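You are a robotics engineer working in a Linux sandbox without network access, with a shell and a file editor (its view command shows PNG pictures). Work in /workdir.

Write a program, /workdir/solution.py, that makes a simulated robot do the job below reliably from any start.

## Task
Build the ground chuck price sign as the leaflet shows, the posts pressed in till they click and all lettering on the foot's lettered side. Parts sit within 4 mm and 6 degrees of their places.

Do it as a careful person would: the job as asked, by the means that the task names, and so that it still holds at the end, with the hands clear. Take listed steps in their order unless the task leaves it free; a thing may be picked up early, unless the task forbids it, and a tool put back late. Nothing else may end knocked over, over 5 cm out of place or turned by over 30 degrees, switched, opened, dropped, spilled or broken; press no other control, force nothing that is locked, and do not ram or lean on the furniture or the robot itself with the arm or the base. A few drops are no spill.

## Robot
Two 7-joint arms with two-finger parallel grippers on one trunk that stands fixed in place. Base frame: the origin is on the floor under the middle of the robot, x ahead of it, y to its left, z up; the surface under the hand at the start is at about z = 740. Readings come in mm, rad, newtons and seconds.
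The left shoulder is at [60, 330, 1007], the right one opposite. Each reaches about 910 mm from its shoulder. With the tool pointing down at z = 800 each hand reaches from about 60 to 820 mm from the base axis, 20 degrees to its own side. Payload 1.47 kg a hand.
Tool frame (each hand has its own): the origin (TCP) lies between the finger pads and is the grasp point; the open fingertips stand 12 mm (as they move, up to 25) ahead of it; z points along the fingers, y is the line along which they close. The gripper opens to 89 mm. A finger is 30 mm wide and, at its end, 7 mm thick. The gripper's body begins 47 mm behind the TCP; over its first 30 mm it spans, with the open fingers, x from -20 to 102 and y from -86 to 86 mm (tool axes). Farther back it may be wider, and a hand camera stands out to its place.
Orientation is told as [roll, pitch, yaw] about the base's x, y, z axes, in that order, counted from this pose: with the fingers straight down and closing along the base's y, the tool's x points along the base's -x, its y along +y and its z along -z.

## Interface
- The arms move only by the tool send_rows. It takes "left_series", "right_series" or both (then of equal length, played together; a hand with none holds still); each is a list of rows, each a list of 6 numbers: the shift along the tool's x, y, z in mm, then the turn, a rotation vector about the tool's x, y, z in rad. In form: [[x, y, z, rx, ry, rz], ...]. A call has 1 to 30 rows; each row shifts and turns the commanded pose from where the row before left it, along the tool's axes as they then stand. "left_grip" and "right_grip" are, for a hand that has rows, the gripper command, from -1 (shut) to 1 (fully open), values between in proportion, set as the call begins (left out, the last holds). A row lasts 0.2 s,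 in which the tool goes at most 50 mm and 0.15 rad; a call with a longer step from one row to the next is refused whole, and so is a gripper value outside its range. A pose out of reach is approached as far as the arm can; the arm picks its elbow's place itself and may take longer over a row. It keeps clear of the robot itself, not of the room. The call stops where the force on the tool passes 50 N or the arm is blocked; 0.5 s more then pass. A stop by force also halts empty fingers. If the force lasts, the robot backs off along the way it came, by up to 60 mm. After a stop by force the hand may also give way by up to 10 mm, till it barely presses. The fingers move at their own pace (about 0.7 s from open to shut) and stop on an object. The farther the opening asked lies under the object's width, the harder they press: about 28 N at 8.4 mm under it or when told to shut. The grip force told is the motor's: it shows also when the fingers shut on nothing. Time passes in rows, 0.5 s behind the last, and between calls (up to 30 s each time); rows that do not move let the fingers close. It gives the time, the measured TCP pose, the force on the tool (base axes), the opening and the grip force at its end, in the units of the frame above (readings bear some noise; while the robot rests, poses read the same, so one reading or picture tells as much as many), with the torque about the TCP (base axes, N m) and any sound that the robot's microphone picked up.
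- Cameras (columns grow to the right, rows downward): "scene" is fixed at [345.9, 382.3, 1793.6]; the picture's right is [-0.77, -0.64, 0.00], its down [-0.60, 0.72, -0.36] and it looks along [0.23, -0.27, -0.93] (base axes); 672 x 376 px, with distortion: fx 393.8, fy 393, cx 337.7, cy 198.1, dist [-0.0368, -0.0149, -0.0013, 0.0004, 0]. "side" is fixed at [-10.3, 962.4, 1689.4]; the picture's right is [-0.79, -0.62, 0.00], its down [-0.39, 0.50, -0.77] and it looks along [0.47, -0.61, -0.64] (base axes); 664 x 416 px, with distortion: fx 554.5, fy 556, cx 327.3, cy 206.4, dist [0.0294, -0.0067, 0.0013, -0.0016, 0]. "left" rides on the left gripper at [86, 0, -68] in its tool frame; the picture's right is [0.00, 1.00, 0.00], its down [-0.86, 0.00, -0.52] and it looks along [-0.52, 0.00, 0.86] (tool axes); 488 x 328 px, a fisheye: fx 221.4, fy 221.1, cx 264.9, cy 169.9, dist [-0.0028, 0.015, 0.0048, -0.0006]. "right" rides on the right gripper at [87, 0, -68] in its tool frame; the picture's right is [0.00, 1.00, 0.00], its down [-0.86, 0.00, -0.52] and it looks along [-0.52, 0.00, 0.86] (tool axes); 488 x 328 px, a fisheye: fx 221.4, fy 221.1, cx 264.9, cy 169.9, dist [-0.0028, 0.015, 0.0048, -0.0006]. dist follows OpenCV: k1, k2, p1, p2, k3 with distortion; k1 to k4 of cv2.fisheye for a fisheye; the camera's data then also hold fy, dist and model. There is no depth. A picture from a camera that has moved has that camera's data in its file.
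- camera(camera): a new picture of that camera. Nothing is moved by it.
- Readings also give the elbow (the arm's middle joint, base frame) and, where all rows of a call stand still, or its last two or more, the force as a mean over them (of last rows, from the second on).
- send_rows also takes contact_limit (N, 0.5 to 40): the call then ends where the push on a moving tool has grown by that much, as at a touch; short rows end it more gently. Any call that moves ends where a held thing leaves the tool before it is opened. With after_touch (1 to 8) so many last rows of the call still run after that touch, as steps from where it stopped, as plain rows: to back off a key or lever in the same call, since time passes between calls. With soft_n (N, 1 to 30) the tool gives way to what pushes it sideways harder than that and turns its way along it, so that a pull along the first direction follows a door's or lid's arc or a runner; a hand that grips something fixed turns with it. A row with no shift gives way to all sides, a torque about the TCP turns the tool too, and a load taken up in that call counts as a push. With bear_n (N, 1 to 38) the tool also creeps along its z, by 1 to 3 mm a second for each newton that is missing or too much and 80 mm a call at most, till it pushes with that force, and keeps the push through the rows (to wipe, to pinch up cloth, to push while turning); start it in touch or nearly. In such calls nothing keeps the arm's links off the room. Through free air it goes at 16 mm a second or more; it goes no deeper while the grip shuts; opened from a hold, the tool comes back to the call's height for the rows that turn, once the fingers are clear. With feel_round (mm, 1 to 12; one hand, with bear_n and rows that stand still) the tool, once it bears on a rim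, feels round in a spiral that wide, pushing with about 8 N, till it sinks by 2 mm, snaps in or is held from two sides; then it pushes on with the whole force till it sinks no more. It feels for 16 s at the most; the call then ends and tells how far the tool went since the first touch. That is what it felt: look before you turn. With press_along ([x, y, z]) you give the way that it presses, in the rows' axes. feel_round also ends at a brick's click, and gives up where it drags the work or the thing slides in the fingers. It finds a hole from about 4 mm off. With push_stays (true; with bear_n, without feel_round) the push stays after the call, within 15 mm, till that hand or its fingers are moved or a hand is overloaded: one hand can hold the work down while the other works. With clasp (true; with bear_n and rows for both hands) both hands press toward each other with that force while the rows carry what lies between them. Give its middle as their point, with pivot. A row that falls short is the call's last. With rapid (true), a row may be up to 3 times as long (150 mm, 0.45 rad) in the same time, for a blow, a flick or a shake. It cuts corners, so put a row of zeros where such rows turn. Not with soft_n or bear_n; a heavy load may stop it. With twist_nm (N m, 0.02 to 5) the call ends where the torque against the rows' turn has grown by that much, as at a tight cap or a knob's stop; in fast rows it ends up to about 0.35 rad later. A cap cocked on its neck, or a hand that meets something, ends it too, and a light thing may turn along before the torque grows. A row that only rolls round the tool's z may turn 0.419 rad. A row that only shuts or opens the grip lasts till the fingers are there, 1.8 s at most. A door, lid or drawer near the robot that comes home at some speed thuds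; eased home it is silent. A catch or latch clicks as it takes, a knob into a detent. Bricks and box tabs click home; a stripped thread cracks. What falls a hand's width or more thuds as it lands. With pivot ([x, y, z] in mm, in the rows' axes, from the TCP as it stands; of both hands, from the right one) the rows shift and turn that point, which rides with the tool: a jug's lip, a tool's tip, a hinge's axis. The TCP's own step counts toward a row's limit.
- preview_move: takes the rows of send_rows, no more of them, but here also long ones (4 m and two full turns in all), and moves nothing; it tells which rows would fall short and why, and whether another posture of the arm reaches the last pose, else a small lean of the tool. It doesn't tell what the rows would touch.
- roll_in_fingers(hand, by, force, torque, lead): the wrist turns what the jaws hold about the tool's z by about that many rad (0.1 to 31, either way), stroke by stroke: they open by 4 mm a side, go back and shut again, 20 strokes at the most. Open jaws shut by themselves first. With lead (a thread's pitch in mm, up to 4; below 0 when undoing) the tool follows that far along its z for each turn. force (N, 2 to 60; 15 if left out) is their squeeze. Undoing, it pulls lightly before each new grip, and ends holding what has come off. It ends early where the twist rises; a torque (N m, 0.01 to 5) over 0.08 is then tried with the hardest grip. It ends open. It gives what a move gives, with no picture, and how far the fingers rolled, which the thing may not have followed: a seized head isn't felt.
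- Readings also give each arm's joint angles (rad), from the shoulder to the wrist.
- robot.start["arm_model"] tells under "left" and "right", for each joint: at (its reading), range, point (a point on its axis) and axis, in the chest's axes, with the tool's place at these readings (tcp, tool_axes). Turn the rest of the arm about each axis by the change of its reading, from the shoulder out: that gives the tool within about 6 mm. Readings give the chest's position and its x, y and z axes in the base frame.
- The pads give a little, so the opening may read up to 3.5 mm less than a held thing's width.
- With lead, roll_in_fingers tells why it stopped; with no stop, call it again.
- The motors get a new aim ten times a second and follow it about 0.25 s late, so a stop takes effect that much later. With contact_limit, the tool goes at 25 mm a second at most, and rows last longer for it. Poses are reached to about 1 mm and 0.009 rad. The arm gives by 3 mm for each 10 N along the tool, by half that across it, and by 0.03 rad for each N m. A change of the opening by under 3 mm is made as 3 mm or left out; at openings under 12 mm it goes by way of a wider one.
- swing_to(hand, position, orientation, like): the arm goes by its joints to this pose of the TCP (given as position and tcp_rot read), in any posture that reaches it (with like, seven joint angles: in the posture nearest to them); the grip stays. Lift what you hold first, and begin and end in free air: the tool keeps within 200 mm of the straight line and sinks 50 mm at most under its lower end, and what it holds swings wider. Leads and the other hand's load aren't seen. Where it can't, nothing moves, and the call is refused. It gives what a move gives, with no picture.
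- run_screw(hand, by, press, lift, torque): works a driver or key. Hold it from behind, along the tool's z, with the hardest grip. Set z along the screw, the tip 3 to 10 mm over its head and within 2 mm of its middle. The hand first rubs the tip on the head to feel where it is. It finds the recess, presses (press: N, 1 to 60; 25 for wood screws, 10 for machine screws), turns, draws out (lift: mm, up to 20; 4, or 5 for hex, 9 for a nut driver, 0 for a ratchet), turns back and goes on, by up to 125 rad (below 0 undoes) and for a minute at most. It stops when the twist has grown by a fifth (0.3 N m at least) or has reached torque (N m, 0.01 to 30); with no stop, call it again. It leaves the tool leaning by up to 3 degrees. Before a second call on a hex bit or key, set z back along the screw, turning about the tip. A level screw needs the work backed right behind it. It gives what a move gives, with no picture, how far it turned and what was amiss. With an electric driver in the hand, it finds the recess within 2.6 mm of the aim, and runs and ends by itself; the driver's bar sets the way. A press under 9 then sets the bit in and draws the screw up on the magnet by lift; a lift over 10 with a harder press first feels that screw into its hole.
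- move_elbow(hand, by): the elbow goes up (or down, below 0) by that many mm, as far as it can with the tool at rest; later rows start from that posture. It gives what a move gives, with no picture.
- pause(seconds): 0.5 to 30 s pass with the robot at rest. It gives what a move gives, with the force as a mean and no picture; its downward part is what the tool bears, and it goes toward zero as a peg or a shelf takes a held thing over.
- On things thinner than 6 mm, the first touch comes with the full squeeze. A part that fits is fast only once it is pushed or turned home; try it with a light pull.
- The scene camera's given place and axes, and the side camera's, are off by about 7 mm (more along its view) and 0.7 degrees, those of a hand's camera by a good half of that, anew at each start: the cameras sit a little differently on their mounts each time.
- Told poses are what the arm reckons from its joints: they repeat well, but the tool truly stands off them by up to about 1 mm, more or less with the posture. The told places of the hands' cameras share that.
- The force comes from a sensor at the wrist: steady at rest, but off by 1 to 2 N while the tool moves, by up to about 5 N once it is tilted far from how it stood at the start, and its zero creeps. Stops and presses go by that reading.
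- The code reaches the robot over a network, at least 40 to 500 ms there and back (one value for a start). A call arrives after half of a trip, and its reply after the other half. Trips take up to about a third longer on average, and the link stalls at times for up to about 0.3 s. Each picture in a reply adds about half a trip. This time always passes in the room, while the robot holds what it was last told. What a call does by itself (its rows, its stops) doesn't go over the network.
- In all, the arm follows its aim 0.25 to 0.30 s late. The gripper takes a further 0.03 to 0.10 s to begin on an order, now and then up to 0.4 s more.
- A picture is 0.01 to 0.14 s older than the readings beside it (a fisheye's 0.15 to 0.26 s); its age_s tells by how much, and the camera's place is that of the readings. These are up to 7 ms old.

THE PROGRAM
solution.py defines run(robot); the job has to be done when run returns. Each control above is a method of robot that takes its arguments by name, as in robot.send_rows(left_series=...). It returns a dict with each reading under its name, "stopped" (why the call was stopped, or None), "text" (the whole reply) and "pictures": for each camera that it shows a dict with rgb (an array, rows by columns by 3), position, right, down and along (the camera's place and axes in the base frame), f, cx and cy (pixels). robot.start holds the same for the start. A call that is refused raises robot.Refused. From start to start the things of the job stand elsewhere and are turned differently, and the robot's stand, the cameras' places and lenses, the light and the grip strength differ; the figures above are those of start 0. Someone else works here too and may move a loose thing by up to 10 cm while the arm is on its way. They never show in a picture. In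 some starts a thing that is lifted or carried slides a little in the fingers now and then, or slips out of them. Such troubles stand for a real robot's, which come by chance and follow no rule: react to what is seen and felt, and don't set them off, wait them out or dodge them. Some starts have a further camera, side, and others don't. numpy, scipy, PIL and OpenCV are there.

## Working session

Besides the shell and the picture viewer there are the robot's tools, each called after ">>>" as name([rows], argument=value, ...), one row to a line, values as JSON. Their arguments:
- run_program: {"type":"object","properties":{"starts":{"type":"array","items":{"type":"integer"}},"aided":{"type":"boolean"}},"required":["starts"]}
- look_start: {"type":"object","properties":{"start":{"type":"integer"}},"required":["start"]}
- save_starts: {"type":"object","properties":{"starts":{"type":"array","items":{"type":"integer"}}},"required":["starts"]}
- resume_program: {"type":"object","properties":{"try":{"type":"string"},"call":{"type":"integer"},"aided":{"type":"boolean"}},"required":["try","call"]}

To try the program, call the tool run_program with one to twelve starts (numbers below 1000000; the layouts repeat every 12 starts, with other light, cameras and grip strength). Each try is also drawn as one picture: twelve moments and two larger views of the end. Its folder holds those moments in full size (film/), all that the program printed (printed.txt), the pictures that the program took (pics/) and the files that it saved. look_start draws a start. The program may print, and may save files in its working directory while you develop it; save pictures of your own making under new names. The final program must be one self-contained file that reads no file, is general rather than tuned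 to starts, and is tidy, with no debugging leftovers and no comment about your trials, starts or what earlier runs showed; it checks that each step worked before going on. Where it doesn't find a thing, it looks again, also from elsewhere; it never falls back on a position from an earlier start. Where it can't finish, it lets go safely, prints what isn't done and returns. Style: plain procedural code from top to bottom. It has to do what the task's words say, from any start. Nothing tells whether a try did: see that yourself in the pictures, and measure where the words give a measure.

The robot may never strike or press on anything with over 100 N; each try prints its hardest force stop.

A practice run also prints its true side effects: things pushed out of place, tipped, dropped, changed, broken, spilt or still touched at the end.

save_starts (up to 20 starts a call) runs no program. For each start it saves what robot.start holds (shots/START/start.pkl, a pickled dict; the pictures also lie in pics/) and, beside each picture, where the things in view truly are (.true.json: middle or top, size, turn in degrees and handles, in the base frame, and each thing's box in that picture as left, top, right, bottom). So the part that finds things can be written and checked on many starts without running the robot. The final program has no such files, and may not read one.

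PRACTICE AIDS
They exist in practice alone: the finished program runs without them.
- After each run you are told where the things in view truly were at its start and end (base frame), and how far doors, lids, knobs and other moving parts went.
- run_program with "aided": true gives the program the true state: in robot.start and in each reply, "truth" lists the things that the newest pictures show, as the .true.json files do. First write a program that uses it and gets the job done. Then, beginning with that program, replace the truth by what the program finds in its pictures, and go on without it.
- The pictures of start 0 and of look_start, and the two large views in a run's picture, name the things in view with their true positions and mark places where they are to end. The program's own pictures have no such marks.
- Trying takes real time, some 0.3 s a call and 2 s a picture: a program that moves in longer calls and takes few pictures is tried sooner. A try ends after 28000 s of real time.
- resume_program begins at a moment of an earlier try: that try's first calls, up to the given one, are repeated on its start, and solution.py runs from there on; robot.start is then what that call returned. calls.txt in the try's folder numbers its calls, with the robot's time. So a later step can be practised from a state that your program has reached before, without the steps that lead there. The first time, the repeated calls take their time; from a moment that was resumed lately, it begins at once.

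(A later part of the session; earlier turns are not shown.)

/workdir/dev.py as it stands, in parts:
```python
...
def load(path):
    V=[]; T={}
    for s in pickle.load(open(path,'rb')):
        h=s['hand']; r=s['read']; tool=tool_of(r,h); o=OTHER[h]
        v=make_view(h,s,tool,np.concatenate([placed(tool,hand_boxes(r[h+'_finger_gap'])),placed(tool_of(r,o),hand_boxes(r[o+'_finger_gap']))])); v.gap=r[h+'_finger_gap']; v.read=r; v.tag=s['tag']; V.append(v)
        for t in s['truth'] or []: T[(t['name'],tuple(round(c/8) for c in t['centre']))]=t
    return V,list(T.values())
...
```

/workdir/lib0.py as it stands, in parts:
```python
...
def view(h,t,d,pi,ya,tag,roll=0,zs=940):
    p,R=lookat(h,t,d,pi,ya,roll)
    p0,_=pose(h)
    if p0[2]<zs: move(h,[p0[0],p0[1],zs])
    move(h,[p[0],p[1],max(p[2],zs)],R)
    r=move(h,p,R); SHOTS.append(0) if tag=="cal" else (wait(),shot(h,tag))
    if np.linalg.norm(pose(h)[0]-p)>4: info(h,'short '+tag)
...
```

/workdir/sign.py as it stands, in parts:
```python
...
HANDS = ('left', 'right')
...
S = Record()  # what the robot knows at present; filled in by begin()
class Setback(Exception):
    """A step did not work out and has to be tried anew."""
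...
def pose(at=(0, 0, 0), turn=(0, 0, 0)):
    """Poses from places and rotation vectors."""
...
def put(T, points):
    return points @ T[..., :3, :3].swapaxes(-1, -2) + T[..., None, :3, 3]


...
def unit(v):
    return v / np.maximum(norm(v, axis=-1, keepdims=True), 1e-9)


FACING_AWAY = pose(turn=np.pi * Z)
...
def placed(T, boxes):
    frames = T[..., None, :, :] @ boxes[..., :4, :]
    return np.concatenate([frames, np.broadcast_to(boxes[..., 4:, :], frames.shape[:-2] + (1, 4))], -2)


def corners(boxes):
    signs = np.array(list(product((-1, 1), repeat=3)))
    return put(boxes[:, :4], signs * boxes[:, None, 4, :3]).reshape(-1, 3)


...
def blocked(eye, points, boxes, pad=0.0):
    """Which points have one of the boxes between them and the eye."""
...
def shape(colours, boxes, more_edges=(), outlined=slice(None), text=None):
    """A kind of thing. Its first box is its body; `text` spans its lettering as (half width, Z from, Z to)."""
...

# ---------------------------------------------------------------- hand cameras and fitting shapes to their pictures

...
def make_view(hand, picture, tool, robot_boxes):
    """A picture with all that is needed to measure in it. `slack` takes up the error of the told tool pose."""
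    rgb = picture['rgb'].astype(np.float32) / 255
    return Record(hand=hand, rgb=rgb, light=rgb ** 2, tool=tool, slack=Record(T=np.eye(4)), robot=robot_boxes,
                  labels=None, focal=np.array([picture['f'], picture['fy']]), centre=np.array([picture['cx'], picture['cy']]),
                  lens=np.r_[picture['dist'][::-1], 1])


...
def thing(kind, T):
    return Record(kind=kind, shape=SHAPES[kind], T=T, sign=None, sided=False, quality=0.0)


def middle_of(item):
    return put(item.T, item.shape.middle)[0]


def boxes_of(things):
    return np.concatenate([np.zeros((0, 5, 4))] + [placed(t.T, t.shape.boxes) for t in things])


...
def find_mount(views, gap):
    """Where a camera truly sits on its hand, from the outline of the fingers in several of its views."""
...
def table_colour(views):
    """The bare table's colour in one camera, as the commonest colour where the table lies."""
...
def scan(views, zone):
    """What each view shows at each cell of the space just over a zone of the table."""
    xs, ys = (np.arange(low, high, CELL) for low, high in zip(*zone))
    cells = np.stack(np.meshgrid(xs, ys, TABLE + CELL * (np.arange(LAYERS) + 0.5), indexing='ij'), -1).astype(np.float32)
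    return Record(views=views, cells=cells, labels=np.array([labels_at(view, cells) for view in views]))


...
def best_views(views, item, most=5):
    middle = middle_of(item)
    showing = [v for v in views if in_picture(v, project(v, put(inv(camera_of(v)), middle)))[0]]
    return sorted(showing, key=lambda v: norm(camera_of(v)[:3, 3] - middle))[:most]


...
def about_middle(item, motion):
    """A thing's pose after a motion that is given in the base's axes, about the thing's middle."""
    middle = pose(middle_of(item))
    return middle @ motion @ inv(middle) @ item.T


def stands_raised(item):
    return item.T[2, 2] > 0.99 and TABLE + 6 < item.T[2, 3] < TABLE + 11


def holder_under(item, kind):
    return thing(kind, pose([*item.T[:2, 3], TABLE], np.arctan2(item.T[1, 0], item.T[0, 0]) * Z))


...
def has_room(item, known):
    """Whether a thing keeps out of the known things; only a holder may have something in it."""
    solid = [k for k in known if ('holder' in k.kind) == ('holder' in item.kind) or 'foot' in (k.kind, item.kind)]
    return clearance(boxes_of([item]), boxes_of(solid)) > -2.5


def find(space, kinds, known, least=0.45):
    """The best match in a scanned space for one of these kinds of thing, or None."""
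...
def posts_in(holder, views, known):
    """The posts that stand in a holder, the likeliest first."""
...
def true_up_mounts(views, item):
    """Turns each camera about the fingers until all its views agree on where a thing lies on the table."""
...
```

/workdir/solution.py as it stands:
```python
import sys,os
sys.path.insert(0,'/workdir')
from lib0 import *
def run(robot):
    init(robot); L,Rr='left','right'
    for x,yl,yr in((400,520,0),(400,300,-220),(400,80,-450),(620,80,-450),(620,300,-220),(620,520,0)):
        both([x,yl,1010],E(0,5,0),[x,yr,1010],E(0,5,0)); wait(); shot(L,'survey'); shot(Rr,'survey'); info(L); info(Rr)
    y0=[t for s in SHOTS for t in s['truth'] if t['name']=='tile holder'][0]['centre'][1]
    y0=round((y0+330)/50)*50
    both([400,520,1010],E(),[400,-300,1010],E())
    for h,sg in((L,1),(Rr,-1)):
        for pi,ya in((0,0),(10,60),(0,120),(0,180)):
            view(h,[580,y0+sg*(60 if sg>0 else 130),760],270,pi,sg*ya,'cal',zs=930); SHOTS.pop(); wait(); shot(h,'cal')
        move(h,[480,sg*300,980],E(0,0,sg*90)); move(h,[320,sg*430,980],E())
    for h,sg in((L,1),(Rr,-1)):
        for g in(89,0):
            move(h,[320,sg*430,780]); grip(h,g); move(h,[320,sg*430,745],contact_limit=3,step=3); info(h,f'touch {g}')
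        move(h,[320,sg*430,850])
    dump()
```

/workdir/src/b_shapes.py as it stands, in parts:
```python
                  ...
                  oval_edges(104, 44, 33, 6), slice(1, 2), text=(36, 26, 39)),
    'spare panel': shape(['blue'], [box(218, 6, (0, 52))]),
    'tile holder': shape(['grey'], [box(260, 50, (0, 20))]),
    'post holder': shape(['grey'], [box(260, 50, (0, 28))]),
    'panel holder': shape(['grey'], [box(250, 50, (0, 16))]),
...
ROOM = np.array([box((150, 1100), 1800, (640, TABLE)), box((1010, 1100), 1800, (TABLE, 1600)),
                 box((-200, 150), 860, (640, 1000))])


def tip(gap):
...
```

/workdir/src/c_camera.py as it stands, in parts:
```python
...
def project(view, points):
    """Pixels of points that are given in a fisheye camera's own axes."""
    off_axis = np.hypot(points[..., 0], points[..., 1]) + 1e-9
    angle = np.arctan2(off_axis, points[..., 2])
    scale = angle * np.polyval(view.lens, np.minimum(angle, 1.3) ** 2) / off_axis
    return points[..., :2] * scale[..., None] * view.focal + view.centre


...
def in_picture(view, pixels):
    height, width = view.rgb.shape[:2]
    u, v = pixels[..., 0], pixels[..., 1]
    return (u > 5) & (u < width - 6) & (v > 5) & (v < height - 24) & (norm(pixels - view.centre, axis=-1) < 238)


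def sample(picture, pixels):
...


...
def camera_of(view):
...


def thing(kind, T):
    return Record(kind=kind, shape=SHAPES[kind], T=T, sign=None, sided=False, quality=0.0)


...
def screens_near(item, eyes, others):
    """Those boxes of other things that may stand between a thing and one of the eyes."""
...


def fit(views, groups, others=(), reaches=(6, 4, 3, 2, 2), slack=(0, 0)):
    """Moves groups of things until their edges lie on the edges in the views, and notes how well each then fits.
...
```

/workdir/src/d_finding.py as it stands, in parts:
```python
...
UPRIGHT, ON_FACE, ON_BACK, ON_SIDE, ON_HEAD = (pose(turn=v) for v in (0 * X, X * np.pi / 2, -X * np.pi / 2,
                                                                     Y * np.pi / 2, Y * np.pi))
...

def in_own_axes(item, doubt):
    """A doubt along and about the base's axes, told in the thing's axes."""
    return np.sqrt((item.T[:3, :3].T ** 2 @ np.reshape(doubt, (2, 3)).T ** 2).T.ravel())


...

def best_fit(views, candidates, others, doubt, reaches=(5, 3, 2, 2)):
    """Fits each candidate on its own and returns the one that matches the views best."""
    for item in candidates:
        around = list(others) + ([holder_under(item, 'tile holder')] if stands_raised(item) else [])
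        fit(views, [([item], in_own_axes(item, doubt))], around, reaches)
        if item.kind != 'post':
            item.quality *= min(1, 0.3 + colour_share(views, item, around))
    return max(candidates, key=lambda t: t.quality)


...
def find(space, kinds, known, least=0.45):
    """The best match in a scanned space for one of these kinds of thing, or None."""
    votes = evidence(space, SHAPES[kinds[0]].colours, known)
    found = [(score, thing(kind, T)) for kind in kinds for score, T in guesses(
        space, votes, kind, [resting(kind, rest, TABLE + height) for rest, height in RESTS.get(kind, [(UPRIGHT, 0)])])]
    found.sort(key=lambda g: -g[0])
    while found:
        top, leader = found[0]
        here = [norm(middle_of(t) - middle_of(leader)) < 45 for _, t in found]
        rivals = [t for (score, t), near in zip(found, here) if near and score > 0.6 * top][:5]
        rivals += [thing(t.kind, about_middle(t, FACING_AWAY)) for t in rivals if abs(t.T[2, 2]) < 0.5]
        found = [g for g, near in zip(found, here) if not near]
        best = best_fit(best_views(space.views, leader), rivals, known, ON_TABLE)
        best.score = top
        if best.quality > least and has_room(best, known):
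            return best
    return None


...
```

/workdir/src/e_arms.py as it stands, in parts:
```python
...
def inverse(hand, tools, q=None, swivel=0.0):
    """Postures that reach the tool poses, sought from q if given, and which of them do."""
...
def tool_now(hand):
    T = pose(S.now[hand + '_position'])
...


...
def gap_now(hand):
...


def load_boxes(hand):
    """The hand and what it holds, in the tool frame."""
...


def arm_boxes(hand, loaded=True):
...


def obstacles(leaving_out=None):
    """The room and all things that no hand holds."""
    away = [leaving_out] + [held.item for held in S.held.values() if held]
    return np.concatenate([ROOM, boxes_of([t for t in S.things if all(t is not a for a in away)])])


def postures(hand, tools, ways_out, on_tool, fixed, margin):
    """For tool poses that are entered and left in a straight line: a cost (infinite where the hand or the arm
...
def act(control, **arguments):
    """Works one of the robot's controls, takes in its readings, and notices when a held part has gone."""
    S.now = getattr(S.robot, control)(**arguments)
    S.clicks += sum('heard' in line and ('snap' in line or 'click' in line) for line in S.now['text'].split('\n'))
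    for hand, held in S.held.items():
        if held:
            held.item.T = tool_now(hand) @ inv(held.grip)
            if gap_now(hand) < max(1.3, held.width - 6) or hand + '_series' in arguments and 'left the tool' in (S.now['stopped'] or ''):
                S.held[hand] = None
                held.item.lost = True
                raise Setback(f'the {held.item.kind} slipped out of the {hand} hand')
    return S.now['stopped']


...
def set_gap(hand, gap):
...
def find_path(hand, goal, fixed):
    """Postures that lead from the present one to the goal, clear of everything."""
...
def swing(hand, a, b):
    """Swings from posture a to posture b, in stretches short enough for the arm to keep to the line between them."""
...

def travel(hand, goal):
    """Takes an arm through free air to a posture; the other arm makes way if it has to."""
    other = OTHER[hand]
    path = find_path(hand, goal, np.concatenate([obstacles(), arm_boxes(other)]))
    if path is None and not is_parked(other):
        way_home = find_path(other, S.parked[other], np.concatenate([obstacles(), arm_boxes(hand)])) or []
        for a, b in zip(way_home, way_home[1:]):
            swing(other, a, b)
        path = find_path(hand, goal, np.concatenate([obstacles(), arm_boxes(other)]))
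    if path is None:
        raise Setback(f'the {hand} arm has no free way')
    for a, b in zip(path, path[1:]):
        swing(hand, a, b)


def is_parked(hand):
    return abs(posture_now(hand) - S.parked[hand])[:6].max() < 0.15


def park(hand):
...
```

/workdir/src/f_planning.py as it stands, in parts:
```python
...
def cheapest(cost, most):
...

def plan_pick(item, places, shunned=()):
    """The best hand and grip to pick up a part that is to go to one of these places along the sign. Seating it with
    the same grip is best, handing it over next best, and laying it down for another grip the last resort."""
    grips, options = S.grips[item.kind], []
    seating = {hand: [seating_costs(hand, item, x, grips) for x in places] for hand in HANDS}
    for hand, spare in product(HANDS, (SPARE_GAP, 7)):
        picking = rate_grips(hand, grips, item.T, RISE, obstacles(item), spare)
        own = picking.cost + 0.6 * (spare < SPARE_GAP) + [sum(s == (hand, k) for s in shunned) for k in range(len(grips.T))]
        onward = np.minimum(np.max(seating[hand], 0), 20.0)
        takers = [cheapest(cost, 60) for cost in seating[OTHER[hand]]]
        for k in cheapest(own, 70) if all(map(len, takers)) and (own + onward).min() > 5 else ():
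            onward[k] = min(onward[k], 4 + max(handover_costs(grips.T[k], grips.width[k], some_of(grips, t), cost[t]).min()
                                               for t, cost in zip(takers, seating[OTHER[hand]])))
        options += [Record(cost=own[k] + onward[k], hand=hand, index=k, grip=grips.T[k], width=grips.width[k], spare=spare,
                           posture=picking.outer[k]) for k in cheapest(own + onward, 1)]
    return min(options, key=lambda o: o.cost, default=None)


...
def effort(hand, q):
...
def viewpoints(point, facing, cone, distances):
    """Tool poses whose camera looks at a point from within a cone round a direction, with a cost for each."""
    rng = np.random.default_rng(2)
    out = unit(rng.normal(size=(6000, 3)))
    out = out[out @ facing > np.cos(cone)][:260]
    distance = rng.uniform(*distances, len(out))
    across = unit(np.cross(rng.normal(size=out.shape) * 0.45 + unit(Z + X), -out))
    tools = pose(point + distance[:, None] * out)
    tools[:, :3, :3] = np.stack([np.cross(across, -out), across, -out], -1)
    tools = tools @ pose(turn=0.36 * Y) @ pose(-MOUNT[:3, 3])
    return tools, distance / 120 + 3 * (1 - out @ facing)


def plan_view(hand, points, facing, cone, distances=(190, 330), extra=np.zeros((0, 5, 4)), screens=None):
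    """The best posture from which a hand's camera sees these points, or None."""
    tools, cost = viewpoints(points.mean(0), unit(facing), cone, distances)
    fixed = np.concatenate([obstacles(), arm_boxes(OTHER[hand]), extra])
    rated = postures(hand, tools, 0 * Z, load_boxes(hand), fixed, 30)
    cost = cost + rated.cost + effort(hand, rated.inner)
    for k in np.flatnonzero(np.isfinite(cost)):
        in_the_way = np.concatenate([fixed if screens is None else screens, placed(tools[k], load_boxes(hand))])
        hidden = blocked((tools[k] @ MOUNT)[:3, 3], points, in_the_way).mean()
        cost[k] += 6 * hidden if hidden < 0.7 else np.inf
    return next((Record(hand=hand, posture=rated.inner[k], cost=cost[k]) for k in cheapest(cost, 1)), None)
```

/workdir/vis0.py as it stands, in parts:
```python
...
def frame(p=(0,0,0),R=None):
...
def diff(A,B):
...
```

View /workdir/tmp/a.png

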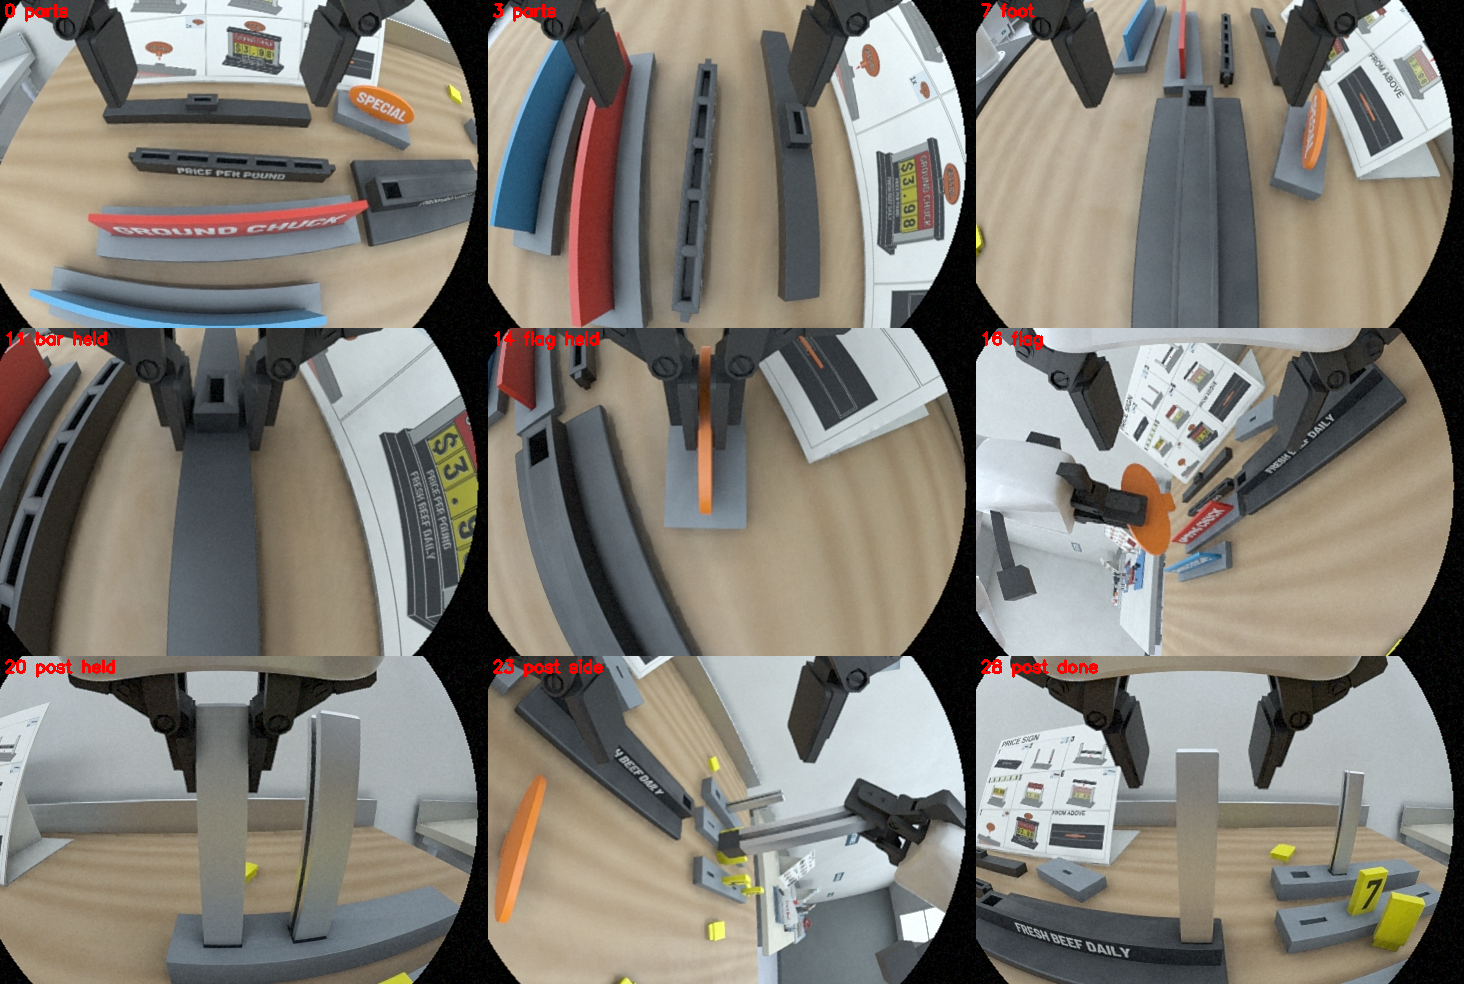

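```bash
cd /workdir
python - <<'E'
import re
p='/workdir/src/d_finding.py'; s=open(p).read()
s=s.replace("        best.score = top\n","")
s=s.replace('''def in_own_axes(item, doubt):
    """A doubt along and about the base's axes, told in the thing's axes."""
    return np.sqrt((item.T[:3, :3].T ** 2 @ np.reshape(doubt, (2, 3)).T ** 2).T.ravel())
''','''def in_own_axes(item, doubt, frame=UPRIGHT):
    """A doubt along and about a frame's axes, told in the thing's axes."""
    return np.sqrt(((item.T[:3, :3].T @ frame[:3, :3]) ** 2 @ np.reshape(doubt, (2, 3)).T ** 2).T.ravel())
''')
s=s.replace('''def best_fit(views, candidates, others, doubt, reaches=(5, 3, 2, 2)):''','''def best_fit(views, candidates, others, doubt, reaches=(5, 3, 2, 2), frame=UPRIGHT):''')
s=s.replace("fit(views, [([item], in_own_axes(item, doubt))], around, reaches)","fit(views, [([item], in_own_axes(item, doubt, frame))], around, reaches)")
open(p,'w').write(s)
p='/workdir/src/c_camera.py'; s=open(p).read()
s=s.replace("T=T, sign=None, sided=False, quality=0.0)","T=T, sign=None, sided=False, quality=0.0, seen=0.0, tried=[])")
open(p,'w').write(s)
E
cat > src/g_looking.py <<'E'


# ---------------------------------------------------------------- reading the lettering

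def face_in(view, item, T):
    """The lettered area of a thing at pose T: its brightness (NaN where hidden) and the pixels it gets per mm."""
    half, low, high = item.shape.text
    depth = item.shape.boxes[0][4, 1] + 0.4
    points = put(T, np.array([[x, -depth, z] for z in range(high, low - 1, -1) for x in range(-half, half + 1)]))
    camera = camera_of(view)
    pixels = project(view, put(inv(camera), points))
    screens = np.concatenate([placed(T, item.shape.boxes), screens_near(item, [camera[:3, 3]], S.things)])
    shown = in_picture(view, pixels) & ~blocked(camera[:3, 3], points, screens) & ~blocked(camera[:3, 3], points, view.robot, 2.5)
    brightness = np.where(shown, np.log(sample(view.rgb, pixels)[:, 1] + 0.03), np.nan).reshape(high - low + 1, -1)
    pixels = pixels.reshape(*brightness.shape, 2)
    slopes = np.array([np.diff(pixels, axis=axis).mean((0, 1)) for axis in (0, 1)])
    return Record(brightness=brightness, shown=shown.mean(), detail=np.linalg.svd(slopes)[1][1])
E
cat > tmp/t1.py <<'E'
from dev import *
M=pickle.load(open('tmp/mounts.pkl','rb'))
for s in map(int,sys.argv[1:]):
    V,TR=load(f'runs/007_start{s}/shots.pkl'); th=[b for b in map(true_thing,TR) if b and b.kind not in('leaflet',)]; S.things=th; S.mount={h:M[s,h] for h in HANDS}
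    for t in th:
        if t.kind in('foot','rail','panel','flag'):
            o=[]
            for T in (t.T,t.T@FACING_AWAY):
                F=[face_in(v,t,T) for v in V[:12]]; F=[f for f in F if f.shown>.5]; F.sort(key=lambda f:-f.detail*f.shown)
                def c(f):
                    b=f.brightness; m=np.isfinite(b); z=np.where(m,b,0); hp=b-ndimage.uniform_filter1d(z,21,1)/np.maximum(ndimage.uniform_filter1d(m*1.,21,1),1e-3)
                    return np.nanpercentile(b,97)-np.nanpercentile(b,3), np.nanstd(hp)
                o.append(' '.join('d%.2f:%.2f/%.3f'%(f.detail,*c(f)) for f in F[:2]))
            print(s,t.kind,'|',' | '.join(o))
E
./py tmp/t1.py 12 13 14 15 16 17 18 19 20 21 22 23
```

```text
12 rail |  | d0.33:0.67/0.037 d0.20:0.37/0.027
12 panel | d0.35:0.98/0.201 d0.23:0.50/0.079 | 
12 flag | d0.35:0.42/0.097 d0.31:0.39/0.069 | 
12 foot | d0.34:1.18/0.235 d0.33:1.06/0.217 | 
13 rail |  | d0.32:0.27/0.056 d0.27:0.39/0.050
13 panel | d0.34:1.22/0.257 d0.25:0.92/0.171 | 
13 flag | d0.35:0.60/0.149 d0.35:0.47/0.106 | 
13 foot | d0.35:1.60/0.340 d0.33:1.27/0.258 | 
14 rail | d0.32:1.02/0.200 d0.22:1.12/0.217 | 
14 panel | d0.33:1.21/0.283 d0.24:0.94/0.181 | 
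14 flag | d0.31:0.50/0.113 d0.28:0.40/0.072 | 
14 foot | d0.33:1.59/0.349 d0.33:1.41/0.292 | 
15 rail |  | d0.32:0.15/0.021 d0.25:0.21/0.033
15 panel | d0.35:1.19/0.271 d0.27:1.12/0.220 | 
15 flag | d0.35:0.54/0.130 d0.35:0.47/0.104 | 
15 foot | d0.34:1.80/0.393 d0.33:1.40/0.276 | 
16 rail | d0.33:0.77/0.138 d0.19:0.63/0.120 | 
16 panel | d0.35:1.13/0.205 d0.27:1.16/0.228 | 
16 flag | d0.34:0.37/0.080 d0.33:0.35/0.066 | 
16 foot | d0.34:1.76/0.400 d0.33:1.07/0.217 | 
17 rail | d0.33:1.00/0.205 d0.24:1.36/0.251 | 
17 panel | d0.32:1.31/0.291 d0.26:1.10/0.217 | 
17 flag | d0.34:0.56/0.127 d0.33:0.53/0.120 | 
17 foot | d0.33:1.75/0.380 d0.33:1.97/0.447 | 
18 rail |  | d0.33:0.35/0.062 d0.18:0.36/0.055
18 panel | d0.36:1.44/0.307 d0.16:0.67/0.109 | 
18 flag | d0.36:0.56/0.120 d0.34:0.60/0.142 | 
18 foot | d0.33:1.44/0.306 d0.32:1.73/0.363 | 
19 rail | d0.33:0.75/0.126 d0.22:0.99/0.194 | 
19 panel | d0.36:1.23/0.253 d0.24:0.56/0.098 | 
19 flag | d0.36:0.44/0.099 d0.34:0.34/0.069 | 
19 foot | d0.33:1.06/0.231 d0.33:1.32/0.280 | 
20 rail | d0.33:1.17/0.233 d0.22:1.18/0.253 | 
20 panel | d0.33:1.39/0.322 d0.34:1.49/0.333 | d0.00:0.48/0.072
20 flag | d0.33:0.57/0.133 d0.34:0.64/0.158 | 
20 foot | d0.34:1.77/0.408 d0.33:1.67/0.368 | 
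21 rail | d0.33:0.85/0.190 d0.23:0.92/0.175 | 
21 panel | d0.35:1.32/0.273 d0.23:1.31/0.239 | 
21 flag | d0.34:0.46/0.108 d0.33:0.63/0.143 | 
21 foot | d0.34:2.13/0.477 d0.33:1.48/0.327 | 
22 rail | d0.32:1.34/0.243 d0.23:1.06/0.249 | 
22 panel | d0.34:1.49/0.320 d0.21:0.76/0.134 | 
22 flag | d0.34:0.72/0.177 d0.33:0.61/0.140 | 
22 foot | d0.33:1.44/0.310 d0.33:1.80/0.398 | 
23 rail |  | d0.31:0.36/0.086 d0.21:0.45/0.064
23 panel | d0.34:1.26/0.294 d0.20:0.86/0.153 | 
23 flag | d0.34:0.62/0.144 d0.30:0.55/0.116 | 
23 foot | d0.32:1.76/0.362 d0.21:0.93/0.154 | 
```

```bash
cd /workdir; cat > src/g_looking.py <<'E'


# ---------------------------------------------------------------- reading the lettering

GLYPHS = {}


def face_in(view, item, T):
    """The lettered area of a thing at pose T: its brightness (NaN where hidden) and the pixels it gets per mm."""
    half, low, high = item.shape.text
    depth = item.shape.boxes[0][4, 1] + 0.4
    points = put(T, np.array([[x, -depth, z] for z in range(high, low - 1, -1) for x in range(-half, half + 1)]))
    eye = camera_of(view)[:3, 3]
    pixels = project(view, put(inv(camera_of(view)), points))
    screens = np.concatenate([placed(T, item.shape.boxes), screens_near(item, [eye], S.things)])
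    shown = in_picture(view, pixels) & ~blocked(eye, points, screens) & ~blocked(eye, points, view.robot, 2.5)
    brightness = np.where(shown, np.log(sample(view.rgb, pixels)[:, 1] + 0.03), np.nan).reshape(high - low + 1, -1)
    slopes = [np.diff(pixels.reshape(*brightness.shape, 2), axis=axis).mean((0, 1)) for axis in (0, 1)]
    return Record(brightness=brightness, shown=shown.mean(), detail=np.linalg.svd(slopes)[1][1])


def best_face(views, item, T):
    """The best sight of the face that is the lettered one at pose T, or None if no view shows it well."""
    faces = [face_in(view, item, T) for view in views]
    faces = [f for f in faces if f.detail > 0.5 and f.shown > (0.8 if item.kind == 'tile' else 0.4)]
    return max(faces, key=lambda f: f.detail * f.shown ** 4, default=None)


def strokes(face):
    """A face's brightness without its slow changes along the lines of text."""
    shown = np.isfinite(face.brightness)
    total, count = (ndimage.uniform_filter1d(v, 21, 1) for v in (np.where(shown, face.brightness, 0), 1.0 * shown))
    return face.brightness - total / np.maximum(count, 1e-3)


def read_glyph(face):
    """The sign on a tile's face, or None if it is not plain to read."""
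    return None


def is_upside_down(face):
    """Whether the space in GROUND CHUCK lies before the middle of the line instead of behind it."""
    ink = np.nanmean(face.brightness, 0)
    return ink[77:84].mean() < ink[97:104].mean()


def read_lettering(item, views):
    """Learns what the views tell about which face of a thing is lettered, and about a tile's sign."""
    poses = [item.T, item.T @ FACING_AWAY]
    faces = [best_face(views, item, T) for T in poses]
    if not any(faces):
        return
    ink = [np.nanstd(strokes(face)) if face else INKED[item.kind] for face in faces]
    front = int(np.argmax(ink))
    item.T, item.sided, face = poses[front], True, faces[front]
    if face and item.kind == 'tile':
        item.sign = read_glyph(face)
    elif face and face.shown > 0.9 or face and abs(item.T[2, 2]) > 0.9:
        item.sign = item.kind


INKED = {'tile': 0.1, 'foot': 0.15, 'rail': 0.15, 'panel': 0.12, 'flag': 0.08}


# ---------------------------------------------------------------- looking round

# Where a hand takes its pictures of the table: ahead, to its own side, and how far it turns inward.
STATIONS = (((400, 0, 0), (400, 260, 0), (400, 490, 0), (620, 490, 0), (620, 260, 0), (620, 50, 0)),
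            ((470, 130, 0.5), (640, 160, 1.3), (700, 400, 1.0), (520, 600, 0.8), (330, 380, 0.3)),
            ((330, 60, -0.6), (560, 30, -1.2), (560, 330, -0.7), (600, 480, 2.0), (560, 150, 2.4)))
STOCK = ((['leaflet'], 1, 0), (['panel'], 1, 0.4), (['spare panel'], 1, 0.4), (['flag'], 1, 0.35), (['tile'], 12, 0.4),
         (['bar', 'rail'], 2, 0.4), (['tile holder', 'post holder'], 3, 0.4))


def look(*hands):
    """Fresh views from the cameras of these hands."""
    act('pause', seconds=0.5)
    robot = np.concatenate([arm_boxes(hand, loaded=False) for hand in HANDS])
    return [make_view(hand, S.robot.camera(camera=hand)['pictures'][hand], tool_now(hand), robot) for hand in hands]


def tour(stations):
    """Views of the table from high up, by one hand after the other."""
    views = []
    for hand in HANDS:
        side = np.sign(S.arm[hand].points[1, 1])
        park(OTHER[hand])
        set_gap(hand, OPEN)
        tools = np.array([pose([x, side * y, 1010], -side * turn * Z) @ pose(turn=0.09 * Y) @ POINTING_DOWN
                          for x, y, turn in stations])
        q, reached = inverse(hand, tools)
        for posture in q[reached]:
            travel(hand, posture)
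            views += look(hand)
        park(hand)
    return views


def of_kind(*kinds):
    return [t for t in S.things if t.kind in kinds]


def loose(kind):
    return [t for t in of_kind(kind) if all(t is not part for part in S.sign)]


def is_still_there(item, views):
    views = best_views(views, item)
    if not views:
        return True
    same = best_fit(views, [thing(item.kind, item.T)], [t for t in S.things if t is not item], ON_TABLE, (2, 2))
    return same.seen < 12 or same.quality > 0.6 * min(item.quality, 0.6) and norm(middle_of(same) - middle_of(item)) < 4


def add_holder(item, views):
    """If an upright panel or flag stands in a holder, notes the holder and sets the part in its middle."""
    kind = item.kind.split()[-1] + ' holder'
    holder = best_fit(best_views(views, item), [holder_under(item, kind)], S.things, ON_TABLE, (8, 5, 3, 2, 2))
    if holder.quality > 0.3:
        item.T = holder.T @ pose(RESTS[item.kind][0][1] * Z)
        S.things += [holder] if has_room(holder, S.things) else []


def move_sign(foot_pose):
    for part in S.sign[::-1]:
        part.T = foot_pose @ inv(S.foot.T) @ part.T


def take_stock(views):
    """Brings the list of things up to date with these views."""
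    S.things = [t for t in S.things if any(t is part for part in S.sign) or is_still_there(t, views)]
    space = scan(views, WHOLE_TABLE)
    if not is_still_there(S.foot, views):
        foot = find(space, ['foot'], [t for t in S.things if all(t is not part for part in S.sign)], 0.3)
        if foot:
            move_sign(foot.T if foot.T[:3, 0] @ S.foot.T[:3, 0] > 0 else foot.T @ FACING_AWAY)
    for kinds, count, least in STOCK:
        while len(of_kind(*kinds)) < count and (item := find(space, kinds, S.things, least)):
            S.things.append(item)
            if item.kind == 'leaflet' and item.T[0, 1] < 0:
                item.T = item.T @ FACING_AWAY
            if kinds[0] in ('panel', 'spare panel', 'flag') and item.T[2, 2] > 0.9:
                add_holder(item, views)
    for holder in of_kind('post holder') if len(of_kind('post')) < 2 else ():
        for post in posts_in(holder, views, S.things)[:2]:
            if post.quality > 0.25 and all(norm(middle_of(post) - middle_of(o)) > 20 for o in of_kind('post')):
                S.things.append(post)
    while len(of_kind('post')) < 2 and (item := find(space, ['post'], S.things, 0.4)):
        S.things.append(item)


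def first_look():
    """Learns how the cameras sit and see, and finds the foot and everything else."""
    views = []
    for stations in STATIONS:
        views += tour(stations)
        for hand in HANDS:
            own = [view for view in views if view.hand == hand]
            S.mount[hand] = find_mount(own, gap_now(hand))
            S.table_colour[hand] = table_colour(own)
        for view in views:
            view.labels = None
        S.foot = find(scan(views, WHOLE_TABLE), ['foot'], [], 0.15)
        if S.foot:
            true_up_mounts(views, S.foot)
            S.things, S.sign, S.views = [S.foot], [S.foot], views
            return take_stock(views)
    raise Setback('the foot was not found')


def search(is_found):
    """Looks over the table, from ever new places, till something has been found."""
    for stations in STATIONS[1:] if S.views else STATIONS:
        if is_found():
            return
        S.views += tour(stations)
        take_stock(S.views)


def face_points(item, T):
    half, low, high = item.shape.text
    return put(T, np.array(list(product((-half, 0, half), [-item.shape.boxes[0][4, 1] - 1], (low, high)))))


def view_of(hands, points, facing, cone, distances=(190, 300), **options):
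    """Takes the first of these hands that can see the points to a viewpoint, and returns that hand."""
    for hand in hands:
        path = plan_view(hand, points, facing, cone, distances, **options)
        if path:
            follow(hand, path)
            return hand
    return None


def on_the_table(item, T):
    """A pose lowered or raised till the thing touches the table."""
    return pose((TABLE - put(T, corners(item.shape.boxes))[:, 2].min()) * Z) @ T


def settle(item, views):
    """Fits a resting thing to close views, also turned about or leaning; returns how well it fits."""
    others = [t for t in S.things if t is not item]
    turns = [0, 0.12, -0.12] + [np.pi] * int(abs(item.T[2, 2]) < 0.5)
    best = best_fit(views, [thing(item.kind, about_middle(item, pose(turn=a * Z))) for a in turns], others, ON_TABLE, (8, 5, 3, 2, 2))
    if len(views) > 1 and not stands_raised(best):
        leans = [about_middle(best, pose(turn=best.T[:3, :3] @ (a * axis))) for a in (0.25, -0.25)
                 for axis in (X, Y, Z) if abs(best.T[2, :3] @ axis) < 0.7]
        leaning = best_fit(views, [thing(item.kind, T) for T in [best.T] + [on_the_table(best, T) for T in leans]],
                           others, ANYHOW, (8, 5, 3, 2, 2))
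        if leaning.quality > 1.15 * best.quality + 0.03:
            best = leaning
    if best.quality > 0.3:
        item.T, item.quality = best.T, best.quality
    return best.quality


def forget(item):
    """Notes that a thing is not where it was, and that older views of the table no longer hold."""
    S.things = [t for t in S.things if t is not item or any(t is part for part in S.sign)]
    S.views = []


def examine(item):
    """Looks closely at a resting thing until its pose, and its lettered side if it has one, are certain."""
    middle = middle_of(item)
    hands = sorted(HANDS, key=lambda hand: norm(S.arm[hand].points[1] - middle))
    toward = unit((S.arm[hands[0]].points[1] - middle) * [1, 1, 0])
    if item.shape.text and abs(item.T[2, 1]) < 0.5:
        toward = item.T[:3, 1] * np.sign(item.T[:3, 1] @ toward)
    top = corners(boxes_of([item])[:1])
    top = top[top[:, 2] >= middle[2]] + 2 * Z
    views, quality = [], 0.0
    for turn in (0.7, -0.7, 0, 1.6, -1.6, np.pi):
        hand = view_of(hands, top, Z + pose(turn=turn * Z)[:3, :3] @ toward, 0.4)
        views += look(hand) if hand else []
        if hand and len(views) > 1:
            quality = settle(item, views)
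            if item.shape.text and quality > 0.3:
                read_lettering(item, views)
            if quality > 0.5 and (item.sided or not item.shape.text) or quality < 0.3 and len(views) > 2:
                break
    if quality < 0.3 and len(views) > 1:
        forget(item)
        raise Setback(f'the {item.kind} is not where it was')
E
python - <<'E'
p='/workdir/src/e_arms.py'; s=open(p).read()
s=s.replace('''    return np.concatenate([ROOM, boxes_of([t for t in S.things if all(t is not a for a in away)])])''',
'''    return np.concatenate([ROOM, boxes_of([t for t in S.things if all(t is not a for a in away)]) if S.things else UNSEEN])''')
s=s.replace('''                held.item.lost = True
''','''                forget(held.item)
''')
a=s.index('def travel(hand, goal)'); b=s.index('def is_parked')
s=s[:a]+'''def follow(hand, path):
    for a, b in zip(path, path[1:]):
        swing(hand, a, b)


def surroundings(hand):
    return np.concatenate([obstacles(), arm_boxes(OTHER[hand])])


def travel(hand, goal, make_way=True):
    """Takes an arm through free air to a posture; the other arm makes way if it has to."""
    other = OTHER[hand]
    path = find_path(hand, goal, surroundings(hand))
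    if path is None and make_way and not is_parked(other):
        follow(other, find_path(other, S.parked[other], surroundings(other)) or [])
        path = find_path(hand, goal, surroundings(hand))
    if path is None:
        raise Setback(f'the {hand} arm has no free way')
    follow(hand, path)


'''+s[b:]
open(p,'w').write(s)
p='/workdir/src/b_shapes.py'; s=open(p).read()
s=s.replace('''                 box((-200, 150), 860, (640, 1000))])
''','''                 box((-200, 150), 860, (640, 1000))])
UNSEEN = box((250, 1010), 1600, (TABLE, TABLE + 180))[None]  # where things may stand before the table has been seen
''')
open(p,'w').write(s)
p='/workdir/src/f_planning.py'; s=open(p).read()
a=s.index('def plan_view(')
s=s[:a]+'''def plan_view(hand, points, facing, cone, distances, extra=np.zeros((0, 5, 4)), screens=None):
    """The way to the best posture from which a hand's camera sees these points, or None."""
    tools, cost = viewpoints(points.mean(0), unit(facing), cone, distances)
    fixed = surroundings(hand)
    rated = postures(hand, tools, 0 * Z, load_boxes(hand), np.concatenate([fixed, extra]), 30)
    cost = cost + rated.cost + effort(hand, rated.inner)
    for k in np.flatnonzero(np.isfinite(cost)):
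        in_the_way = np.concatenate([fixed if screens is None else screens, placed(tools[k], load_boxes(hand))])
        hidden = blocked((tools[k] @ MOUNT)[:3, 3], points, in_the_way).mean()
        cost[k] += 6 * hidden if hidden < 0.7 else np.inf
    return next(filter(None, (find_path(hand, rated.inner[k], fixed) for k in cheapest(cost, 5))), None)
'''
s=s.replace('''    out = unit(rng.normal(size=(6000, 3)))
    out = out[out @ facing > np.cos(cone)][:260]''','''    out = unit(rng.normal(size=(8000, 3)))
    out = out[out @ facing > np.cos(cone)][:240]''')
s=s.replace("def plan_pick(item, places, shunned=()):","def plan_pick(item, places):").replace("[sum(s == (hand, k) for s in shunned) for k in range(len(grips.T))]","np.bincount([k for h, k in item.tried if h == hand] + [0], minlength=len(grips.T))")
open(p,'w').write(s)
E
grep -n bincount src/f_planning.py
```

```text
105:        own = picking.cost + 0.6 * (spare < SPARE_GAP) + np.bincount([k for h, k in item.tried if h == hand] + [0], minlength=len(grips.T))
```

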